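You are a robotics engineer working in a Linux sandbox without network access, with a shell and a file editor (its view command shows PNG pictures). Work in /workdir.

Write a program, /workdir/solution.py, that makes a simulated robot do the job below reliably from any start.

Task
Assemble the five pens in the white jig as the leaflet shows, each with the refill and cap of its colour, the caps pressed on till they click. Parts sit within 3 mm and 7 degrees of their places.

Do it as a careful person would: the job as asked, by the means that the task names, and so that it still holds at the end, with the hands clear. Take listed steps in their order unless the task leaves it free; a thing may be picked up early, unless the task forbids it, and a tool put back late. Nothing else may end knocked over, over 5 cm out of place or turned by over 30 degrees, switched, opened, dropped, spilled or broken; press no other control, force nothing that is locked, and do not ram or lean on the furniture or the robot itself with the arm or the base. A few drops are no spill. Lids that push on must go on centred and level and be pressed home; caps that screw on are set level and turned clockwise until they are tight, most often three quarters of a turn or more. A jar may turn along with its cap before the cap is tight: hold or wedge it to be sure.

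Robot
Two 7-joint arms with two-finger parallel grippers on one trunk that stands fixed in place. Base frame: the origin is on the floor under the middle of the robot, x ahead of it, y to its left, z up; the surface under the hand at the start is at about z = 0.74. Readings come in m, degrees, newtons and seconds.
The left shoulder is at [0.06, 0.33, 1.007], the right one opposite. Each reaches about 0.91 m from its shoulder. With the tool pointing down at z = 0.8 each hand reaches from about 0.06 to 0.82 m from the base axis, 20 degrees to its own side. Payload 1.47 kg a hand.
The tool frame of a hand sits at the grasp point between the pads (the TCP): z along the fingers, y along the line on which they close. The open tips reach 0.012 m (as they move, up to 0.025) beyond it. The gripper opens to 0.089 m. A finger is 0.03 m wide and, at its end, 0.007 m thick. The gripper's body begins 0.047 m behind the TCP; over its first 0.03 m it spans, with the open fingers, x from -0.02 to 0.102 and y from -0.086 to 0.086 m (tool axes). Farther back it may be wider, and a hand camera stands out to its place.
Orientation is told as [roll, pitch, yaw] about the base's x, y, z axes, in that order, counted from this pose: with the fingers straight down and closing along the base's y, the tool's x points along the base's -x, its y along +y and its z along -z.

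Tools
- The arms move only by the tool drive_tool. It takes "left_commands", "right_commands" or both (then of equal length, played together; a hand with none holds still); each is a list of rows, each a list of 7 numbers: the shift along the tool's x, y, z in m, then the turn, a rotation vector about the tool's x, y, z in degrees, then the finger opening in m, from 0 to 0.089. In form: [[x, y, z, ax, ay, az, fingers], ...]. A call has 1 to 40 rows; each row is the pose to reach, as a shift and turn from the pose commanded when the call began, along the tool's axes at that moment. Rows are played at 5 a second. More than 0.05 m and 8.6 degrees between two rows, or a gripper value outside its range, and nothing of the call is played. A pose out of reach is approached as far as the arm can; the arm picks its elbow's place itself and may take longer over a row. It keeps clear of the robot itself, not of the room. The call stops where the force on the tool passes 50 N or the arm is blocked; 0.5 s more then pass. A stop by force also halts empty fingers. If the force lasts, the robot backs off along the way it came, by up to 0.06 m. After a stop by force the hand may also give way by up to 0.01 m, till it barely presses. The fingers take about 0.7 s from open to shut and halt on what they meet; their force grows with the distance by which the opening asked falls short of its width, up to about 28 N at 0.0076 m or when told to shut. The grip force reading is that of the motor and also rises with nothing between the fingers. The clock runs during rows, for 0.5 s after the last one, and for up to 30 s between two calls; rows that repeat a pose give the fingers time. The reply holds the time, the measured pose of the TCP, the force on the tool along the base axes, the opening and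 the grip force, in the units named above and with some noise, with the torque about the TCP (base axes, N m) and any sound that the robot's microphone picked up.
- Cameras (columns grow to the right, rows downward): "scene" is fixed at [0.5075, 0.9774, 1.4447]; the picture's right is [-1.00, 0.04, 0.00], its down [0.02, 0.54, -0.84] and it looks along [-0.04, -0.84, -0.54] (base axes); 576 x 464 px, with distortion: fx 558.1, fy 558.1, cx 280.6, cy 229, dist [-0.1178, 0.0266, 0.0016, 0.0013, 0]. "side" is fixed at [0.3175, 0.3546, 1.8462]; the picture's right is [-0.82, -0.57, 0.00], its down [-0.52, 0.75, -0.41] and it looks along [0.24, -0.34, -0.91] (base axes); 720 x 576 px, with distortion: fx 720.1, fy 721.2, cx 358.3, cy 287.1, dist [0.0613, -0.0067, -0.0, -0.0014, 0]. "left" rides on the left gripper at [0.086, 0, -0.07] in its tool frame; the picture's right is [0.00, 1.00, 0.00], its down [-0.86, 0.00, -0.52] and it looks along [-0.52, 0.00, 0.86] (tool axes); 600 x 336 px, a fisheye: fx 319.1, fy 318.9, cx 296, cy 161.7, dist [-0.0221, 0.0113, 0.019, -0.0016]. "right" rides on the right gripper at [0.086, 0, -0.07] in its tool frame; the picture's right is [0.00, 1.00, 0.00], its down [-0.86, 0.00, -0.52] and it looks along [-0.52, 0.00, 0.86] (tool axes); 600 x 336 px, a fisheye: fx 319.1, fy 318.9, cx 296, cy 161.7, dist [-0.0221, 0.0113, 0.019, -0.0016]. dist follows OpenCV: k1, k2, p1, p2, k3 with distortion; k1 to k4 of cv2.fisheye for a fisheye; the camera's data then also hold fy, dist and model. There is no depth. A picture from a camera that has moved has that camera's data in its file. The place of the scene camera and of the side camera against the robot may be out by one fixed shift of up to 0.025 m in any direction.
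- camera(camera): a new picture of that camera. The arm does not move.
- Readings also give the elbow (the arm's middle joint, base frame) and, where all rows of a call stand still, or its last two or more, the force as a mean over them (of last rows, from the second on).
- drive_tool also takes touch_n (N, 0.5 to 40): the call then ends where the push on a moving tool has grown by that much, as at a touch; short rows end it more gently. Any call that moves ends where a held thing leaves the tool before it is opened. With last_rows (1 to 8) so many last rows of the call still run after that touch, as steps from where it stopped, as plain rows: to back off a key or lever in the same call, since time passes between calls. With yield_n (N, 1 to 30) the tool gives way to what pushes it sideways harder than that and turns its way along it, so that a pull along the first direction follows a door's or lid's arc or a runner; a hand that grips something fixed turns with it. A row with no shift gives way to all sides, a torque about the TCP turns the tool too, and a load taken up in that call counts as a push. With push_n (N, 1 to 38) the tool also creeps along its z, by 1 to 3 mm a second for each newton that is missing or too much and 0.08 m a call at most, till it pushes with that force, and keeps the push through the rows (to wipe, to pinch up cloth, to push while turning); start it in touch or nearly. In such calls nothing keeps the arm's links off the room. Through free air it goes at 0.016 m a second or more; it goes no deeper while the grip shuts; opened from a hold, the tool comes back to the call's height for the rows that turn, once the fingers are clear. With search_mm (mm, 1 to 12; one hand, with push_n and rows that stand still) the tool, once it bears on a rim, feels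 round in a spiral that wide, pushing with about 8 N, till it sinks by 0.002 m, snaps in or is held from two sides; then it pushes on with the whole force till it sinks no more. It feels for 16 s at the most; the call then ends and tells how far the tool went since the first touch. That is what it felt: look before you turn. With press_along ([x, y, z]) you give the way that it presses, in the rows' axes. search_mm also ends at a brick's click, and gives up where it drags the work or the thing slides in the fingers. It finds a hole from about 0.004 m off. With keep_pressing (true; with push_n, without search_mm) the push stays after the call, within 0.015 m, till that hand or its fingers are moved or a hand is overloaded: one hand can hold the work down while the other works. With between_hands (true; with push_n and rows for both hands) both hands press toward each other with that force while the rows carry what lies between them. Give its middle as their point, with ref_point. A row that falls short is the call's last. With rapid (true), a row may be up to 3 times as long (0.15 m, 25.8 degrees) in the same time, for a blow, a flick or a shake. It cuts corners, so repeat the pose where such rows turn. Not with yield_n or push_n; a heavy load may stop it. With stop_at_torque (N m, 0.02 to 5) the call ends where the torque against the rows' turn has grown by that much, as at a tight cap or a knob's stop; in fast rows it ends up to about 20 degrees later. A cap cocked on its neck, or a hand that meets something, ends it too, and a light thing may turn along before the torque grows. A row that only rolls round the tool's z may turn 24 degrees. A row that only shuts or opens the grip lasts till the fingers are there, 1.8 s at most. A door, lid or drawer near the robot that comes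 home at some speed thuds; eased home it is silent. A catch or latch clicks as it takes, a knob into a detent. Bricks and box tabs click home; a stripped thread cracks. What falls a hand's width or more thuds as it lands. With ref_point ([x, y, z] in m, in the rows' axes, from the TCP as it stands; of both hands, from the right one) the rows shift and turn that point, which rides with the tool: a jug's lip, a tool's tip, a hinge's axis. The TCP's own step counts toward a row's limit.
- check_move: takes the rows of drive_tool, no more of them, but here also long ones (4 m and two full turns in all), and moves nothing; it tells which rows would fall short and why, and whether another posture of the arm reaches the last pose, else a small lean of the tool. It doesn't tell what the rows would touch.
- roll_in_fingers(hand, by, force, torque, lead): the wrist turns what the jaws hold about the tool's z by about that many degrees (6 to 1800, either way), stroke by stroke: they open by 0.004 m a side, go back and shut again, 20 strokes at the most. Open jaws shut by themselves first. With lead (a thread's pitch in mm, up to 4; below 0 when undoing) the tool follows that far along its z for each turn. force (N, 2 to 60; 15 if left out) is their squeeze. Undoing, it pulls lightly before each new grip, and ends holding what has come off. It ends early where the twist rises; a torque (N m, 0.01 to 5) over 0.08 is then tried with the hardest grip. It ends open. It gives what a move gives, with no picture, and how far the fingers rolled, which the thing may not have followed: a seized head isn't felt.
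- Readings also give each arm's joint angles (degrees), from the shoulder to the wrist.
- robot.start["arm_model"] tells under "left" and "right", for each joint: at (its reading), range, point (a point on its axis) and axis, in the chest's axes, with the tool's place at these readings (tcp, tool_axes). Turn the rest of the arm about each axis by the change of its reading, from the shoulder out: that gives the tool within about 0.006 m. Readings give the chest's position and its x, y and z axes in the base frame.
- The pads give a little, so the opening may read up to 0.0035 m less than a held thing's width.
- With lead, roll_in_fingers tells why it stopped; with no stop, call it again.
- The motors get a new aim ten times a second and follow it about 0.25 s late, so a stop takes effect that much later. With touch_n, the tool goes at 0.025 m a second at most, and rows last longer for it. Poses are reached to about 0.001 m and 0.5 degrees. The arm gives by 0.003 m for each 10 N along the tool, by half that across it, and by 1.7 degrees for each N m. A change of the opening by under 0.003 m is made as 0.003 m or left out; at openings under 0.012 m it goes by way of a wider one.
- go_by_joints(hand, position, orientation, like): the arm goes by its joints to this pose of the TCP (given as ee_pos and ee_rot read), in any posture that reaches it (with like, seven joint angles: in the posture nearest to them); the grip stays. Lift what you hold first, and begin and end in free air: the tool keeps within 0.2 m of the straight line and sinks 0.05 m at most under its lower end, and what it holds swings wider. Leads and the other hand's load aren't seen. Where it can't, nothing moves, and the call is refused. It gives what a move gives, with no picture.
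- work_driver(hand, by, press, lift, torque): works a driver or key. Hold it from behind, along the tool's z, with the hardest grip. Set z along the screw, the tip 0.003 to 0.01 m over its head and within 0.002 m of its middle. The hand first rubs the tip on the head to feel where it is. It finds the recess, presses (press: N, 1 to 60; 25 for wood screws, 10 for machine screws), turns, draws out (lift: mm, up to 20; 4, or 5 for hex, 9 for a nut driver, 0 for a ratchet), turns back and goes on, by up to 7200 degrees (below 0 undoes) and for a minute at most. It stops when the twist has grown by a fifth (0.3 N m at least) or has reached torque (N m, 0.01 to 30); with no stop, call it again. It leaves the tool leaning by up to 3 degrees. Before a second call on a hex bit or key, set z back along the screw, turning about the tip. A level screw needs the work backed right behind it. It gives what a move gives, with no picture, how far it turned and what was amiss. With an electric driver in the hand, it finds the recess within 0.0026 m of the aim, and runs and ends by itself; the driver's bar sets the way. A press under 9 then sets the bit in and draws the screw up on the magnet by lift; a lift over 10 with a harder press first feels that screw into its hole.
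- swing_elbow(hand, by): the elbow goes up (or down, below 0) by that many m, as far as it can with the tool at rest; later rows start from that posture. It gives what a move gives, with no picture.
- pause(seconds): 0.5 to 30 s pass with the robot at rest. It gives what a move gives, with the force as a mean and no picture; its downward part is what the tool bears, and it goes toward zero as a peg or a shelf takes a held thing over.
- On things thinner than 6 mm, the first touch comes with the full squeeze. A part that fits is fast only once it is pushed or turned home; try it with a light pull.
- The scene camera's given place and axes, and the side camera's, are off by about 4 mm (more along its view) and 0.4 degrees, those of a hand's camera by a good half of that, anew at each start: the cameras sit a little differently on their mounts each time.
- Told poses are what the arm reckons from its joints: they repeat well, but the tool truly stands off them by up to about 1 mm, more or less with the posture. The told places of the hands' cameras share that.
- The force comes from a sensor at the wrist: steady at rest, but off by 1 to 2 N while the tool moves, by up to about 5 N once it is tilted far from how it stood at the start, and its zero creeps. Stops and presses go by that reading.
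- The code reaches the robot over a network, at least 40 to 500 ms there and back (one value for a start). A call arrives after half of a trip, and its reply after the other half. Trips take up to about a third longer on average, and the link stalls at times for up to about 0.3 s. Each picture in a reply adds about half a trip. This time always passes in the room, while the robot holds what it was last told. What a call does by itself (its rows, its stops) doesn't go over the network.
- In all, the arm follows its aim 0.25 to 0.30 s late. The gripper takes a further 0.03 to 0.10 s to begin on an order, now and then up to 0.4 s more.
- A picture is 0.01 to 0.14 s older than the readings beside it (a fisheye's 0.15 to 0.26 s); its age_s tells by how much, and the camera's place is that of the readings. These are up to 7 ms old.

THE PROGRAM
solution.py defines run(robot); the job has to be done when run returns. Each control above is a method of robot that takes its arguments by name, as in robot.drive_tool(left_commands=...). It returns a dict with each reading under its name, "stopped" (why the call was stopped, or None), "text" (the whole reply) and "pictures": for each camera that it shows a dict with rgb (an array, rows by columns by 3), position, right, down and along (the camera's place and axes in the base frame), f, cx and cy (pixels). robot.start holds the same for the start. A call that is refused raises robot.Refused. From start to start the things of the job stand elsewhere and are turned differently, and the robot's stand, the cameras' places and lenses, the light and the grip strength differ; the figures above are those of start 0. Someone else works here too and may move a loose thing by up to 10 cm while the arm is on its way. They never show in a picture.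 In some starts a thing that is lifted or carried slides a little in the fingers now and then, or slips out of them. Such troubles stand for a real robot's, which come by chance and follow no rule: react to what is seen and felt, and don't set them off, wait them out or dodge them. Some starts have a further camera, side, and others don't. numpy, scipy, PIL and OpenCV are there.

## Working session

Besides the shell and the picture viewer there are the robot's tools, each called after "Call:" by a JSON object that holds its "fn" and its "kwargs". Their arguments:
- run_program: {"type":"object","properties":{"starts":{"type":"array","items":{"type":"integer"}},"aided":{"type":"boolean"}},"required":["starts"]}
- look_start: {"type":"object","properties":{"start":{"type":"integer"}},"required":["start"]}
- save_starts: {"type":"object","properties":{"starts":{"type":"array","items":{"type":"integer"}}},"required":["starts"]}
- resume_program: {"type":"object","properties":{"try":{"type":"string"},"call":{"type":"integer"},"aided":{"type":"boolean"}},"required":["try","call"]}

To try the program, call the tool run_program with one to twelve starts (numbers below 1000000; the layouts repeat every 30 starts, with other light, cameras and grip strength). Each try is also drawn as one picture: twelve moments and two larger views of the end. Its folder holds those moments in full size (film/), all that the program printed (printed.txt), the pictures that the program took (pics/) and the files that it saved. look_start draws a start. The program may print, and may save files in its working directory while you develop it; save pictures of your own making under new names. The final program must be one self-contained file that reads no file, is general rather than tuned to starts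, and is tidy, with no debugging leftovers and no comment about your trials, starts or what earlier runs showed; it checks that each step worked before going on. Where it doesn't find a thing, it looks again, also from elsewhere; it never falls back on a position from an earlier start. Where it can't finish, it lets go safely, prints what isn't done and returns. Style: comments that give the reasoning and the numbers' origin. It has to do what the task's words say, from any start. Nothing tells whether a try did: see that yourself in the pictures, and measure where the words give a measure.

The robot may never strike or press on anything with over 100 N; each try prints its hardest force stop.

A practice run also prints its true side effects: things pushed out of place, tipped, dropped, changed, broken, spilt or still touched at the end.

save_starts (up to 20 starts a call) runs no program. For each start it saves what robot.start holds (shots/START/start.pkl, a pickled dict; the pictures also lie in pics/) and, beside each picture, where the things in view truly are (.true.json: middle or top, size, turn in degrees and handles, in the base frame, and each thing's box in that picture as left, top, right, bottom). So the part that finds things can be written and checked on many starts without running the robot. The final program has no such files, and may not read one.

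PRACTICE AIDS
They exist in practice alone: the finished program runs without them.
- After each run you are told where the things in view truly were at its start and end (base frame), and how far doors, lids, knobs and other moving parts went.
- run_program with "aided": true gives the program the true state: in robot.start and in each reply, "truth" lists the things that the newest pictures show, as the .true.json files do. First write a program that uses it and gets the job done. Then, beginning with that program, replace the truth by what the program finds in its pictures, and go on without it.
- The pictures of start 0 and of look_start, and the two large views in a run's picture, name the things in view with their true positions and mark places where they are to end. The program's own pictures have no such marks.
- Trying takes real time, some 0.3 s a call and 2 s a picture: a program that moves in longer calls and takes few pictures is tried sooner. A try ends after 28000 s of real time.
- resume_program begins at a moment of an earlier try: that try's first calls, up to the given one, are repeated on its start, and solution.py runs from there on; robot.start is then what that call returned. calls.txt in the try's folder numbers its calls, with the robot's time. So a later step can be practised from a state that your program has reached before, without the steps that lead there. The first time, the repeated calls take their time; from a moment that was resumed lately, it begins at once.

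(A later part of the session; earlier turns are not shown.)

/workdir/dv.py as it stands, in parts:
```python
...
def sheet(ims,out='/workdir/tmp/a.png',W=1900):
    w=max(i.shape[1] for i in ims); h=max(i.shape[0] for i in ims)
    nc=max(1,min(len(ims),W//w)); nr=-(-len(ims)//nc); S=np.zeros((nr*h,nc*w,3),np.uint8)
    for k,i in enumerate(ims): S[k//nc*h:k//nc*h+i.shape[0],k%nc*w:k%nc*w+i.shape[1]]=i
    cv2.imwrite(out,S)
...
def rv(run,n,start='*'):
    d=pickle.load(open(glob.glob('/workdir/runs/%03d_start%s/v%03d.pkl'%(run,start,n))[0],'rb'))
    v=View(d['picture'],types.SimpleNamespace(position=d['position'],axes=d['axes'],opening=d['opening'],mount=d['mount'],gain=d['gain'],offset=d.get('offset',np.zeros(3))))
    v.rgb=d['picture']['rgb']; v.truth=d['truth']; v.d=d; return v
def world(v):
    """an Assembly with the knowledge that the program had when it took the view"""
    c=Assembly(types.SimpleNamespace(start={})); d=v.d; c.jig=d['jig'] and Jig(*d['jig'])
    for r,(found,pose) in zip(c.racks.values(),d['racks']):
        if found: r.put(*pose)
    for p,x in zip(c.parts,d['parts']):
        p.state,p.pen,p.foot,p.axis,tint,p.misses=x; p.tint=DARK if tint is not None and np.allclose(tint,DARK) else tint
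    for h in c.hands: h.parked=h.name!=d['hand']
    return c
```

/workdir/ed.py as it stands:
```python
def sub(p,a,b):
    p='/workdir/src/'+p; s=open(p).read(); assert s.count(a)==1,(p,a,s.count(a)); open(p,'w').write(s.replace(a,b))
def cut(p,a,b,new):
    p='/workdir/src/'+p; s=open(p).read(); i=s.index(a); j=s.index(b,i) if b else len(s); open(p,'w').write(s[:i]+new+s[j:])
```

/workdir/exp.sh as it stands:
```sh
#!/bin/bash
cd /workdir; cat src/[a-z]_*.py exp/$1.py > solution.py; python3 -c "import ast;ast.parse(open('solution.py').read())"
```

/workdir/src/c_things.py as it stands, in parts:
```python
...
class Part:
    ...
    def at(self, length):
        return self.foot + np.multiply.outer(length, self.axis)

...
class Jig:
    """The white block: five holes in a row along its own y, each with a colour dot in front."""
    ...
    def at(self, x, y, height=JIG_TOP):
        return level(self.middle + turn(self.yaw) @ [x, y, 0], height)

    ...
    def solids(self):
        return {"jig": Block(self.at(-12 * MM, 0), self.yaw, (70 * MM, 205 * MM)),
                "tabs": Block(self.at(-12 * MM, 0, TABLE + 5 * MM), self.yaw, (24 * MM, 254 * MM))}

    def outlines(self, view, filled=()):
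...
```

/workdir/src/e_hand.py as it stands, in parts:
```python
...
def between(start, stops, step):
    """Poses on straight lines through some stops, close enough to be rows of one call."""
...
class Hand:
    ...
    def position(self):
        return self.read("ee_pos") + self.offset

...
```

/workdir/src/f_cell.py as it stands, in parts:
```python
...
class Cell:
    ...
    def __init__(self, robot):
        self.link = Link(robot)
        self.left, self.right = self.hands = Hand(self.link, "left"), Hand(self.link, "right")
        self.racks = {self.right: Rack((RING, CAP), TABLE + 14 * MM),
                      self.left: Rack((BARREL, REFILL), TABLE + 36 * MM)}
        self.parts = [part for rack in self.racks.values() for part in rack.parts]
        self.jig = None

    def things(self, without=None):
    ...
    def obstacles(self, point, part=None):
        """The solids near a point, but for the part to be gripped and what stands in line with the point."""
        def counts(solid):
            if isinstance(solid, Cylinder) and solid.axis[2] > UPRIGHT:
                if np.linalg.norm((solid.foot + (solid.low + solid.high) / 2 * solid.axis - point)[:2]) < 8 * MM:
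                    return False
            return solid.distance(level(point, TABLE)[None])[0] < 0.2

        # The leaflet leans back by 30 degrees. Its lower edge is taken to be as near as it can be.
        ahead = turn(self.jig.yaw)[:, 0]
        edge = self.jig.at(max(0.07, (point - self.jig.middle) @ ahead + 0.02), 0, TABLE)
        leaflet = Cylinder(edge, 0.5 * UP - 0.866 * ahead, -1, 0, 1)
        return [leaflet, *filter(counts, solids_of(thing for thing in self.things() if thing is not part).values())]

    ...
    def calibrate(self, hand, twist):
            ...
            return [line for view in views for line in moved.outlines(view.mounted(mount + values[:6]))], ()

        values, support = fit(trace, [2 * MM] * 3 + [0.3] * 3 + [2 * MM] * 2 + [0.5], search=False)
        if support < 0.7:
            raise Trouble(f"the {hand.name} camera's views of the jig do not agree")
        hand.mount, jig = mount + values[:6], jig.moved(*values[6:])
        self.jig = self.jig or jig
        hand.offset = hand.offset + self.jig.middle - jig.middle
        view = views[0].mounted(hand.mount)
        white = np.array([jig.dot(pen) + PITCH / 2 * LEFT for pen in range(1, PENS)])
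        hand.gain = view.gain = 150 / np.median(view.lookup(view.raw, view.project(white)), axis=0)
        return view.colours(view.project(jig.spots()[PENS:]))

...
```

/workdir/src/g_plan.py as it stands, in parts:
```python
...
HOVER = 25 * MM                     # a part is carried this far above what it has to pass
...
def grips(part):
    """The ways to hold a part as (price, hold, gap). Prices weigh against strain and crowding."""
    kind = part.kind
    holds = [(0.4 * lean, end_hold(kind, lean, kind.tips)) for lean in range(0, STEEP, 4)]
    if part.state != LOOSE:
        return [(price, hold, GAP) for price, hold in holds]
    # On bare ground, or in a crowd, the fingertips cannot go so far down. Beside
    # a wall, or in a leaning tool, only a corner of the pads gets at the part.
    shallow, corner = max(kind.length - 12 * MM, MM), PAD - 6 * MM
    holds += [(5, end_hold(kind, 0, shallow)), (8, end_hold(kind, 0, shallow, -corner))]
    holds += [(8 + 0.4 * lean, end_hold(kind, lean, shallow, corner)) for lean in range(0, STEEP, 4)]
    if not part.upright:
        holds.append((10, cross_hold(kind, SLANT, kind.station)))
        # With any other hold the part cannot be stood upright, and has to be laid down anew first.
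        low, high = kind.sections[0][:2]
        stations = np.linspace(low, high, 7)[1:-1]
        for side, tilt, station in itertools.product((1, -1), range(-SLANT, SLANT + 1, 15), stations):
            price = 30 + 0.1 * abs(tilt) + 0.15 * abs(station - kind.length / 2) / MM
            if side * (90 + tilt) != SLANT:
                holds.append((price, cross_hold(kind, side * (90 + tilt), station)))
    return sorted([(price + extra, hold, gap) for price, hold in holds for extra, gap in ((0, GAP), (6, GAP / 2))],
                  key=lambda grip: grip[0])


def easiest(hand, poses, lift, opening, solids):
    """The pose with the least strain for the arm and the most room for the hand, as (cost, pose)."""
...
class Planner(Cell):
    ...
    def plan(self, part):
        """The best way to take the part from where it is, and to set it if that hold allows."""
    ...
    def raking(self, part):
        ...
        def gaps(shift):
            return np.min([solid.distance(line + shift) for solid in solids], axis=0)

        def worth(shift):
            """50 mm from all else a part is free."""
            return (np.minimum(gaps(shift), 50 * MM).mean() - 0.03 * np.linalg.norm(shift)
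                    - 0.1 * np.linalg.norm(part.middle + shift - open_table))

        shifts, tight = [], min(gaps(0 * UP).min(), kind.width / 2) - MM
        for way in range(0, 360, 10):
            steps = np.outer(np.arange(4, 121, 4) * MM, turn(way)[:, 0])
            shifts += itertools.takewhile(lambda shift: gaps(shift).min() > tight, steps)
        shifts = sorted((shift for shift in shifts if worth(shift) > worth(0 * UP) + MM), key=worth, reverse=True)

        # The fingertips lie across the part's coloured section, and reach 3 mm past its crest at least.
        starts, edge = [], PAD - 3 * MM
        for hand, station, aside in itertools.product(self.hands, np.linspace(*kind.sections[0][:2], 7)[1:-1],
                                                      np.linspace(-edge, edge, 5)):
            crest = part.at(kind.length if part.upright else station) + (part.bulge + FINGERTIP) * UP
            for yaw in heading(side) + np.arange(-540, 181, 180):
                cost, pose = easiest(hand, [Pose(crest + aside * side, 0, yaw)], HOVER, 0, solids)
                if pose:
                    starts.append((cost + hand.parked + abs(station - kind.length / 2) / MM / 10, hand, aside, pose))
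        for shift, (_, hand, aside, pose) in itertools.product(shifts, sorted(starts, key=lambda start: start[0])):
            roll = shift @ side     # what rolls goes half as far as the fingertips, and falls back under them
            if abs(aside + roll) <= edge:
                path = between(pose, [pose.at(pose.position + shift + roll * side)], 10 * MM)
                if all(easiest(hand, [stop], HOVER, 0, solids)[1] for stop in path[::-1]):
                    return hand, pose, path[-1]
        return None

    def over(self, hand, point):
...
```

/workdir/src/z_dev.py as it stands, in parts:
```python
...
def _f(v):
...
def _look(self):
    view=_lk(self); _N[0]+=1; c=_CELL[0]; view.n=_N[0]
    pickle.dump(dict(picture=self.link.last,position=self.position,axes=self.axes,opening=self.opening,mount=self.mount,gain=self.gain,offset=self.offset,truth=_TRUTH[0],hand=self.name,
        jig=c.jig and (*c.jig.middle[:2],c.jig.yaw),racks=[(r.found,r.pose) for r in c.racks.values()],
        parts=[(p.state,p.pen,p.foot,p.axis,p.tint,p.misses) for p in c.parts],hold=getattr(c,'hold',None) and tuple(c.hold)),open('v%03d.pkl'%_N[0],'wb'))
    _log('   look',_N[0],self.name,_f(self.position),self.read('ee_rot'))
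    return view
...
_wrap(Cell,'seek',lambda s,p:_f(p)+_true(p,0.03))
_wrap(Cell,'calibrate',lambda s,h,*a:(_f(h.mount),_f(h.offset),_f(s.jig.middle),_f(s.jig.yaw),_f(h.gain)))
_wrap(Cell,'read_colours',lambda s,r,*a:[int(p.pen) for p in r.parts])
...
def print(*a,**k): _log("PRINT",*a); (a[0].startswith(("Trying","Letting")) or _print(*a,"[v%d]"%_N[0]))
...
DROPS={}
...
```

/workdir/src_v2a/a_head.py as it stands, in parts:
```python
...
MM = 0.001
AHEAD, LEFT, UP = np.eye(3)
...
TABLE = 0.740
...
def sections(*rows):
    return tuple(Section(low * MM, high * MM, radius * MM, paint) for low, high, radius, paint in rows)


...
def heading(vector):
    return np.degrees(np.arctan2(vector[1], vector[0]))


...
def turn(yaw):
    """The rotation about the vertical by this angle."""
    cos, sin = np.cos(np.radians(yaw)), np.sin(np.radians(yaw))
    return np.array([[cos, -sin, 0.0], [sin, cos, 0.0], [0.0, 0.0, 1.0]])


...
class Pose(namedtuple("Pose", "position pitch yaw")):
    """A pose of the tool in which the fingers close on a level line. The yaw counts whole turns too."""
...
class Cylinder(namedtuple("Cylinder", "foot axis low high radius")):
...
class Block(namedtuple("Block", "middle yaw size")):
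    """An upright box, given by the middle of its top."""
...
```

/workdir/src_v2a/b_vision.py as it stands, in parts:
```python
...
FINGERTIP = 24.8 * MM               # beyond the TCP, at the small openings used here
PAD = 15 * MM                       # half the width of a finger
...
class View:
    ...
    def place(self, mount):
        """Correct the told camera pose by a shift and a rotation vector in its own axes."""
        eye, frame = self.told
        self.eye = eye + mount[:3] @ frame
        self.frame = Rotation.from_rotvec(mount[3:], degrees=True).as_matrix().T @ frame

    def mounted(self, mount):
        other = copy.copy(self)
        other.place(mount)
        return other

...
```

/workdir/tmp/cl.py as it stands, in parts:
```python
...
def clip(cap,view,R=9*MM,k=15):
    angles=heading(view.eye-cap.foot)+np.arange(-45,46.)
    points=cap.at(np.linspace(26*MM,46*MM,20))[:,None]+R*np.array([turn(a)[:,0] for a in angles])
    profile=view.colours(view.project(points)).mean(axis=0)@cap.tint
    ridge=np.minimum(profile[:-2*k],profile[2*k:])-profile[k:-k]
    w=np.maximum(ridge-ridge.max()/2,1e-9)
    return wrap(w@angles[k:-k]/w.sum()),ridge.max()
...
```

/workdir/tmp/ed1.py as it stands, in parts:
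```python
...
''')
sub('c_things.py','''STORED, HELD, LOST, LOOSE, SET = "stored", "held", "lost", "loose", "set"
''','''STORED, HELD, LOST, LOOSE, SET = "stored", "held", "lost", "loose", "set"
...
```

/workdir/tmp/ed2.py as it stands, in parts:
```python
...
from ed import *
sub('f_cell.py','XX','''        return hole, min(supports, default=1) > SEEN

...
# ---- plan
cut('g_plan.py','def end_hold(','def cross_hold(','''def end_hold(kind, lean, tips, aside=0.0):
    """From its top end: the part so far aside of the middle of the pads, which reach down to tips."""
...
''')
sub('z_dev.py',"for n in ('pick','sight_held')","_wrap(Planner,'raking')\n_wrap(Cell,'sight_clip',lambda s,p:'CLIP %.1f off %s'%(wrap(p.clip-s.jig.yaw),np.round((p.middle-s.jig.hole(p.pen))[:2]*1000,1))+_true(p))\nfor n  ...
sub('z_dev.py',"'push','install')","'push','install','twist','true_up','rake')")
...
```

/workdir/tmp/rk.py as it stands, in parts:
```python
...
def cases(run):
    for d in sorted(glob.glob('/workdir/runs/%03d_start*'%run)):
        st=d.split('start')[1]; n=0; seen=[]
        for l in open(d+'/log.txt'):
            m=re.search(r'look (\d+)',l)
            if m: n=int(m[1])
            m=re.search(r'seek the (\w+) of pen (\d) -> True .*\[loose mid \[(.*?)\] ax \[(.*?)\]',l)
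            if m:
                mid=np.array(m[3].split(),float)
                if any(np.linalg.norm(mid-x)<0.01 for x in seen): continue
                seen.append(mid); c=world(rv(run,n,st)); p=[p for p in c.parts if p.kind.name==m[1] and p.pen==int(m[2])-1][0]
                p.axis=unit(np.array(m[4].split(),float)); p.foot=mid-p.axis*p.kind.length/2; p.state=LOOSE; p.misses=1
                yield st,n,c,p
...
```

View /workdir/tmp/a.png

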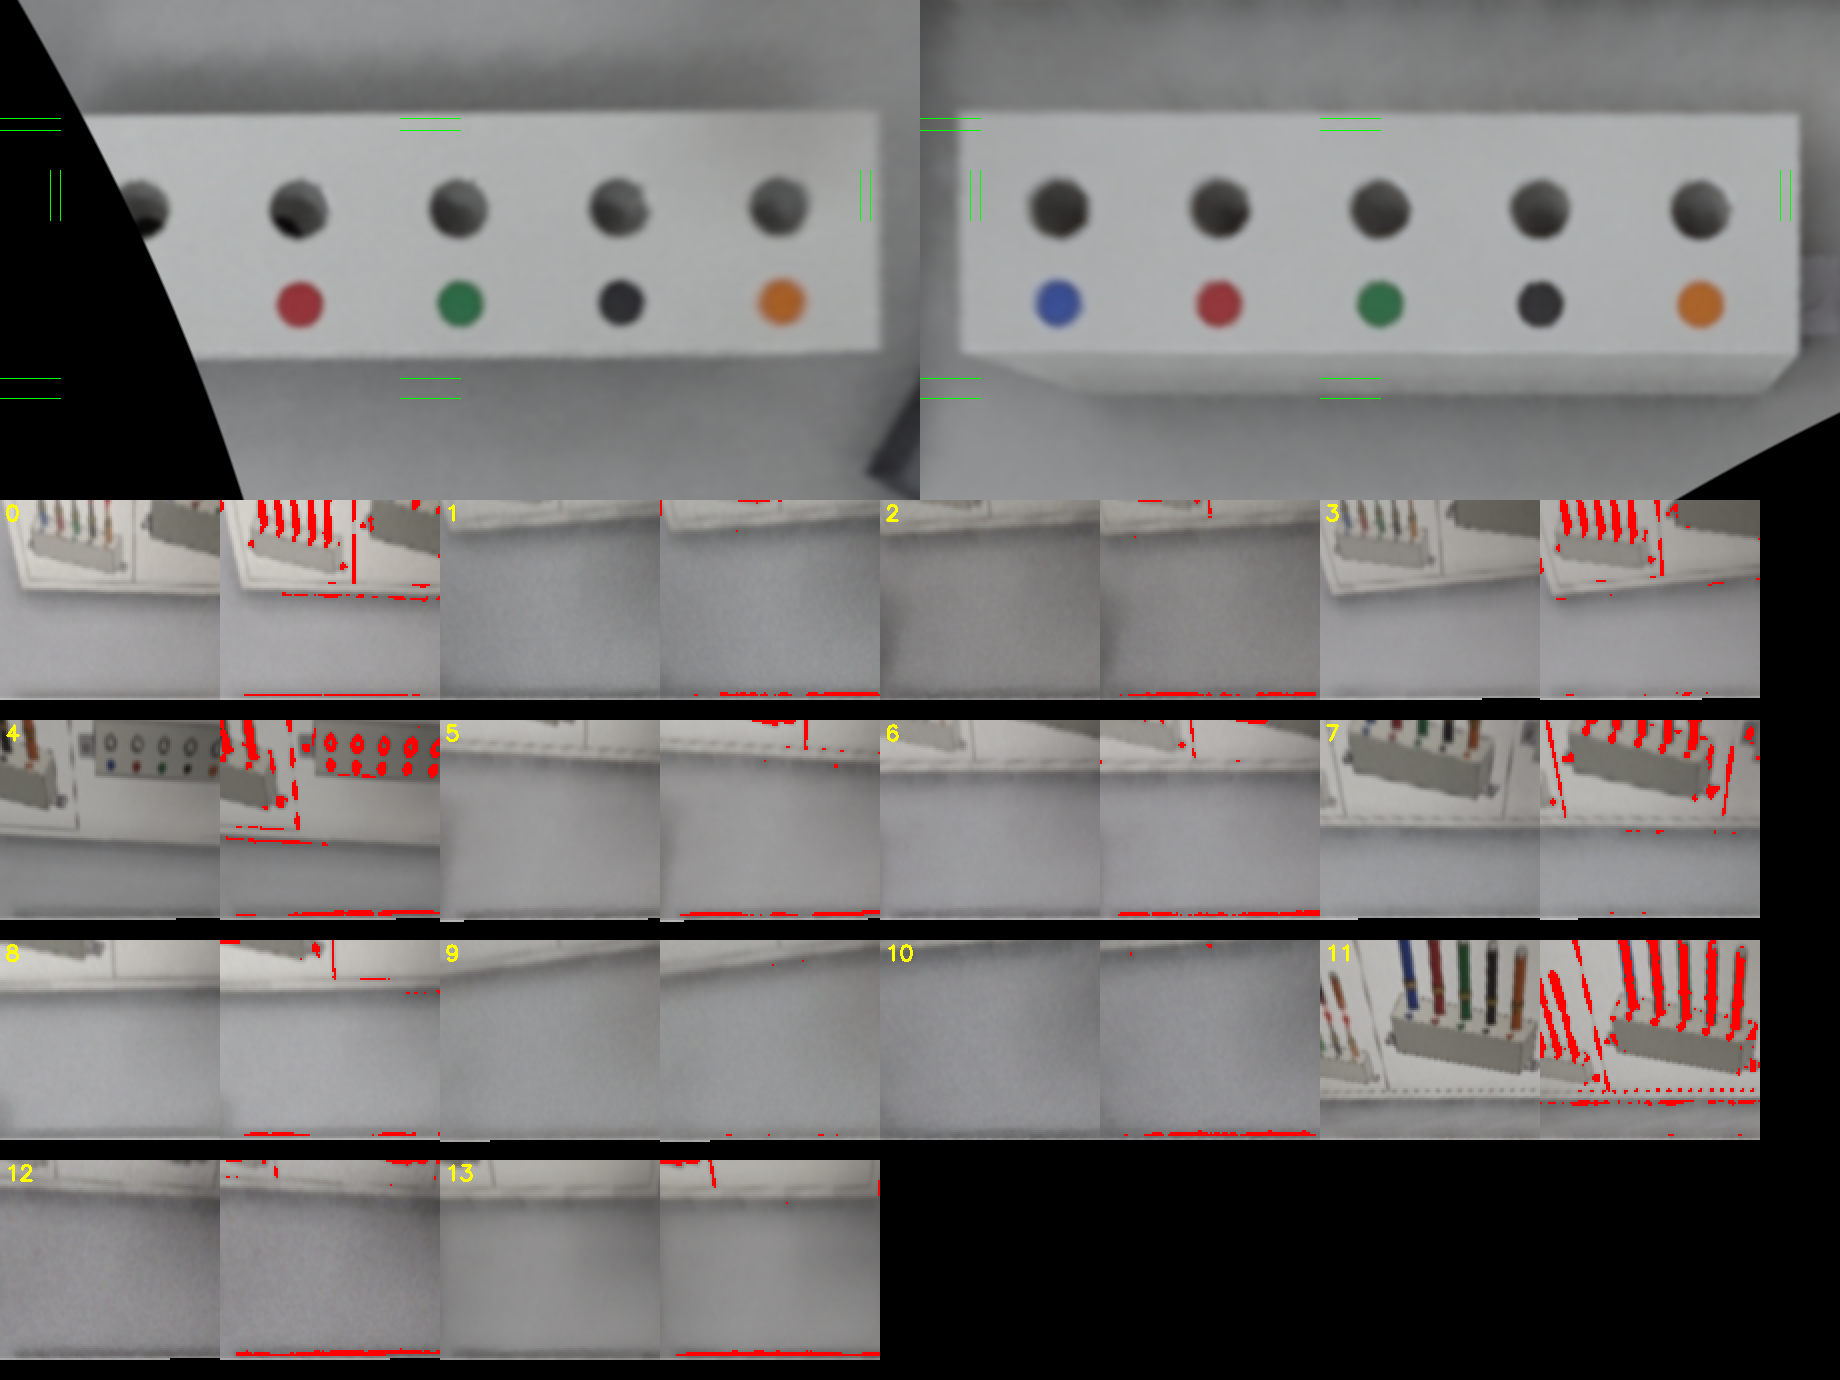

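```bash
cd /workdir && cat > tmp/ed3.py <<'E'
import sys; sys.path.insert(0,'/workdir')
from ed import *
sub('c_things.py','''        return {"jig": Block(self.at(-12 * MM, 0), self.yaw, (70 * MM, 205 * MM)),
                "tabs": Block(self.at(-12 * MM, 0, TABLE + 5 * MM), self.yaw, (24 * MM, 254 * MM))}
''','''        return {"jig": Block(self.at(-6 * MM, 0), self.yaw, (60 * MM, 210 * MM)),
                "tabs": Block(self.at(-6 * MM, 0, TABLE + 5 * MM), self.yaw, (24 * MM, 254 * MM))}

    def behind(self, points):
        """How far these lie behind the row of holes."""
        return (points - self.middle) @ turn(self.yaw)[:, 0]

    def find_leaflet(self, view):
        """How far behind the holes the leaflet begins: there its shadow gives way to white paper."""
        points, colours, seen = view.plan(TABLE, self.at(0.17, 0), 0.1, 2 * MM)
        grey = cv2.blur(colours.mean(axis=2), (3, 1))
        edge = (grey[3:] > 1.12 * grey[:-3]) & seen[3:] & seen[:-3]
        return np.sort([*self.behind(points[:-3][edge]), *[0.25] * 20])[19]     # 20 cells are more than grain
''')
sub('f_cell.py','''        self.jig = None
''','''        self.jig = self.leaflet = None
''')
sub('f_cell.py','''        # The leaflet leans back by 30 degrees. Its lower edge is taken to be as near as it can be.
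        ahead = turn(self.jig.yaw)[:, 0]
        edge = self.jig.at(max(0.07, (point - self.jig.middle) @ ahead + 0.02), 0, TABLE)
        leaflet = Cylinder(edge, 0.5 * UP - 0.866 * ahead, -1, 0, 1)
''','''        # The leaflet leans back by 30 degrees. Its ends are not known, but no part lies under it.
        edge = self.jig.at(max(self.leaflet, self.jig.behind(point) + 0.02), 0, TABLE)
        leaflet = Cylinder(edge, turn(self.jig.yaw) @ [-0.866, 0, 0.5], -1, 0, 1)
''')
sub('f_cell.py','''        view = views[0].mounted(hand.mount)
''','''        self.leaflet = jig.find_leaflet(views[3].mounted(hand.mount))
        view = views[0].mounted(hand.mount)
''')
sub('g_plan.py','''    shallow, corner = max(kind.length - 12 * MM, MM), PAD - 6 * MM''','''    shallow, corner = max(kind.length - 12 * MM, MM), PAD - 5 * MM''')
sub('g_plan.py','''and reach 3 mm past its crest at least.
        starts, edge = [], PAD - 3 * MM''','''and reach 2 mm past its crest at least.
        starts, edge = [], PAD - 2 * MM''')
sub('z_dev.py',"jig=c.jig and","leaflet=c.leaflet,jig=c.jig and")
sub('z_dev.py',"_f(h.gain)))","_f(h.gain),_f(s.leaflet)))")
E
python3 tmp/ed3.py; sed -i "s/    for r,(found,pose) in zip(c.racks.values(),d\['racks'\]):/    c.leaflet=d.get('leaflet') or 0.15\n&/" dv.py; cat > tmp/jg.py <<'E'
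import sys; sys.path.insert(0,'/workdir')
from dv import *
for run,st in [(19,s) for s in range(6)]+[(20,s) for s in range(6,14)]:
    jig=Jig(*rv(run,9,st).d['jig']); o=[]
    for n,m in ((5,8),(14,17)):
        v=rv(run,n,st); v.place(rv(run,m,st).d['mount']); o.append('%s z%.2f %.3f'%(v.d['hand'],v.position[2],jig.find_leaflet(v)))
    print(st,o)
ims=[]
for st,n in ((8,29),(9,41),(9,42),(8,30)):
    v=rv(20,n,st); j=v.d['jig']; y=j[1]+(-0.11 if st==8 else 0.11)
    pts,col,seen=v.plan(TABLE+0.003,(j[0],y),0.05,0.00025); im=(255*(np.clip(col,0,255)/255)**0.8).astype(np.uint8)[::-1,::-1,::-1].copy()
    s=1 if st==9 else -1
    cv2.rectangle(im,(int((50-s*17)*4),int((50-6)*4)),(int((50+s*5)*4),int((50+18)*4)),(0,255,0),1); ims.append(im)
sheet(ims)
E
python3 tmp/jg.py; timeout 500 python3 tmp/rk.py | awk '{ for(i=1;i<=NF;i++) if($i=="cost" && ($(i+1)=="inf" || $(i+1)>45)) print }'
```

```text
0 ['right z1.01 0.150', 'left z1.01 0.150']
1 ['right z1.01 0.214', 'left z1.01 0.214']
2 ['right z1.01 0.212', 'left z1.01 0.210']
3 ['right z1.01 0.151', 'left z1.01 0.151']
4 ['right z1.01 0.120', 'left z1.01 0.122']
5 ['right z1.01 0.201', 'left z1.01 0.201']
6 ['right z1.01 0.192', 'left z1.01 0.192']
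7 ['right z1.01 0.136', 'left z1.01 0.136']
8 ['right z1.01 0.192', 'left z1.01 0.190']
9 ['right z1.01 0.213', 'left z1.01 0.215']
10 ['right z1.01 0.236', 'left z1.01 0.236']
11 ['right z1.01 0.084', 'left z0.92 0.080']
12 ['right z1.01 0.208', 'left z1.01 0.208']
13 ['right z1.01 0.206', 'left z1.01 0.206']
10:40 barrel [-26 130   7] ax[-0.9 -0.5 -0. ] cost inf (1s) RAKE ('l', ([-12,   1,  32]), -63, ([-101,  -65,    0])) (1s)
11:69 barrel [  9 211  45] ax[-0.8 -0.6  0. ] cost inf (1s) RAKE ('l', ([ -8, -21,  32]), -56, ([-109,  -53,    0])) (0s)
11:211 cap [-58 -17   7] ax[-0. -1.  0.] cost inf (2s) RAKE ('r', ([ 0,  3, 32]), -2, ([-25,  11,   0])) (2s)
13:122 refill [27 15  3] ax[-0.  1.  0.] cost inf (1s) RAKE none (1s)
13:178 refill [110 146   3] ax[ 1. -0.  0.] cost inf (0s) RAKE none (0s)
7:36 barrel [-67  79   7] ax[-0.1 -1.   0. ] cost inf (1s) RAKE ('r', ([ 10, -20,  32]), -9, ([-59, -55,   0])) (1s)
7:151 cap [  71 -140    7] ax[-1.   0.1 -0. ] cost 47 r lean -75 take -6 put None (1s)
7:233 cap [   7 -213   21] ax[-1.   0.3 -0. ] cost inf (1s) RAKE ('r', ([22,  0, 32]), -107, ([-70,  30,   0])) (1s)
8:32 barrel [-47 -92   7] ax[ 0.3 -1.  -0. ] cost inf (1s) RAKE ('r', ([-11,  14,  32]), 15, ([-31,  66,   0])) (1s)
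9:44 barrel [ 13 156   7] ax[-1.   0.2  0. ] cost inf (1s) RAKE ('l', ([ 15, -10,  32]), -282, ([ 40, -21,   0])) (1s)
9:155 ring [-21 157   9] ax[ 0.2  1.  -0. ] cost 71 l lean 75 take -281 put None (1s) RAKE none (1s)
```

View /workdir/tmp/a.png

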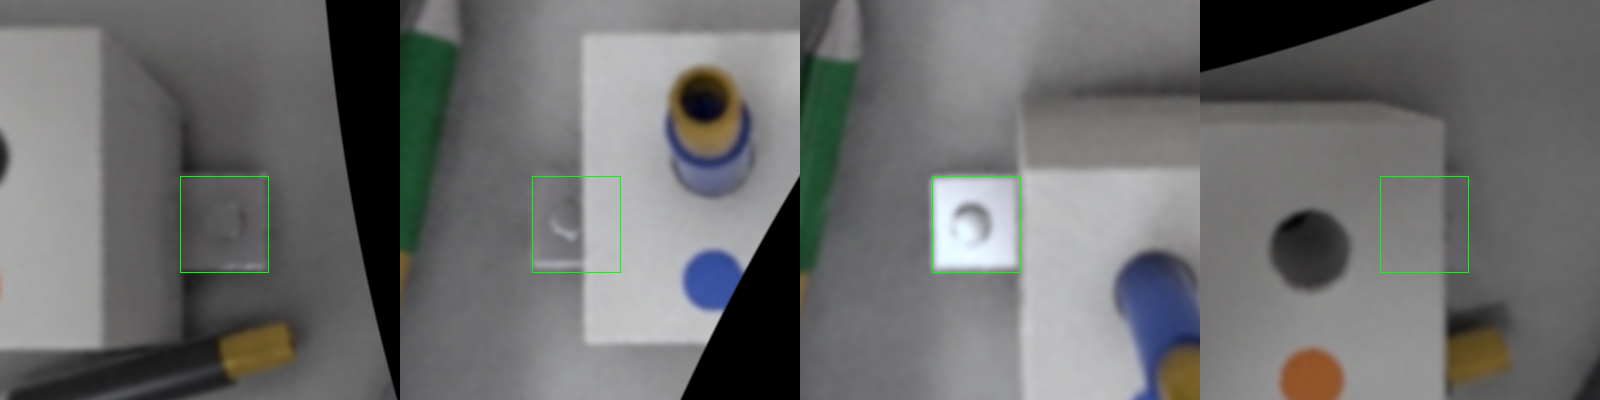

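```bash
cd /workdir && cat > tmp/ed4.py <<'E'
import sys; sys.path.insert(0,'/workdir')
from ed import *
cut('g_plan.py','        shifts, tight = [], min(','        return None\n','''        # The part may graze what it touches already, but must not be drawn into anything.
        shifts, tight = [], min(gaps(0 * UP).min(), kind.width / 2) - MM
        for way in heading(side) + np.arange(0, 360, 10):
            steps = np.outer(np.arange(4, 121, 4) * MM, turn(way)[:, 0])
            shifts += itertools.takewhile(lambda shift: gaps(shift).min() > tight and abs(shift @ side) < 22 * MM, steps)
        shifts = sorted((shift for shift in shifts if worth(shift) > worth(0 * UP) + MM), key=worth, reverse=True)

        # The fingertips lie across the part. Beside a wall only their very edge gets onto its crest.
        starts = []
        for hand, station, aside in itertools.product(self.hands, np.linspace(*kind.sections[0][:2], 7)[1:-1],
                                                      np.array([0, 6, -6, 11, -11, 14.5, -14.5]) * MM):
            crest = part.at(kind.length if part.upright else station) + (part.bulge + FINGERTIP) * UP
            for yaw in heading(side) + np.arange(-540, 181, 180):
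                cost, pose = easiest(hand, [Pose(crest + aside * side, 0, yaw)], HOVER, 0, solids)
                off_middle = (abs(aside) + abs(station - kind.length / 2) / 5) / MM
                starts += [(cost + hand.parked + off_middle, hand, aside, pose)] * bool(pose)
        for shift, (_, hand, aside, pose) in itertools.product(shifts, sorted(starts, key=lambda start: start[0])):
            roll = shift @ side     # what rolls goes half as far as the fingertips, and falls back under them
            if abs(aside + roll) < max(PAD - 3 * MM, abs(aside) + 0.1 * MM):
                path = between(pose, [pose.at(pose.position + shift + roll * side)], 10 * MM)
                if all(easiest(hand, [stop], HOVER, 0, solids)[1] for stop in path[::-1]):
                    return hand, pose, path[-1]
''')
E
python3 tmp/ed4.py; sed -i 's/p.state=LOOSE; p.misses=1/p.state=LOOSE; p.misses=1; c.leaflet={"13":.206,"11":.082,"7":.136}.get(st,.2)/' tmp/rk.py; timeout 500 python3 tmp/rk.py | awk '{ for(i=1;i<=NF;i++) if($i=="cost" && ($(i+1)=="inf" || $(i+1)>45)) print }'
cat > exp/e3.py <<'E'
DROPS.update(barrel=1,refill=1,ring=1,cap=1)
E
./exp.sh e3
```

```text
10:40 barrel [-26 130   7] ax[-0.9 -0.5 -0. ] cost inf (1s) RAKE ('l', ([-1,  0, 32]), -63, ([-107,  -55,    0])) (0s)
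11:69 barrel [  9 211  45] ax[-0.8 -0.6  0. ] cost inf (1s) RAKE ('l', ([-12, -15,  32]), -56, ([-99, -67,   0])) (0s)
11:211 cap [-58 -17   7] ax[-0. -1.  0.] cost inf (2s) RAKE ('l', ([  6, -15,  32]), -182, ([-37, -20,   0])) (1s)
13:122 refill [27 15  3] ax[-0.  1.  0.] cost inf (1s) RAKE none (1s)
13:178 refill [110 146   3] ax[ 1. -0.  0.] cost inf (0s) RAKE none (0s)
7:36 barrel [-67  79   7] ax[-0.1 -1.   0. ] cost inf (1s) RAKE ('r', ([11, -3, 32]), -9, ([-52, -53,   0])) (1s)
7:151 cap [  71 -140    7] ax[-1.   0.1 -0. ] cost 47 r lean -75 take -6 put None (1s)
7:233 cap [   7 -213   21] ax[-1.   0.3 -0. ] cost inf (1s) RAKE ('r', ([-4,  7, 32]), -107, ([-115,   35,    0])) (0s)
8:32 barrel [-47 -92   7] ax[ 0.3 -1.  -0. ] cost inf (1s) RAKE ('r', ([-10,  14,  32]), 15, ([-31, 116,   0])) (1s)
9:44 barrel [ 13 156   7] ax[-1.   0.2  0. ] cost inf (1s) RAKE ('l', ([ 6, -7, 32]), -102, ([102, -21,   0])) (1s)
9:155 ring [-21 157   9] ax[ 0.2  1.  -0. ] cost 71 l lean 75 take -281 put None (1s) RAKE none (0s)
```

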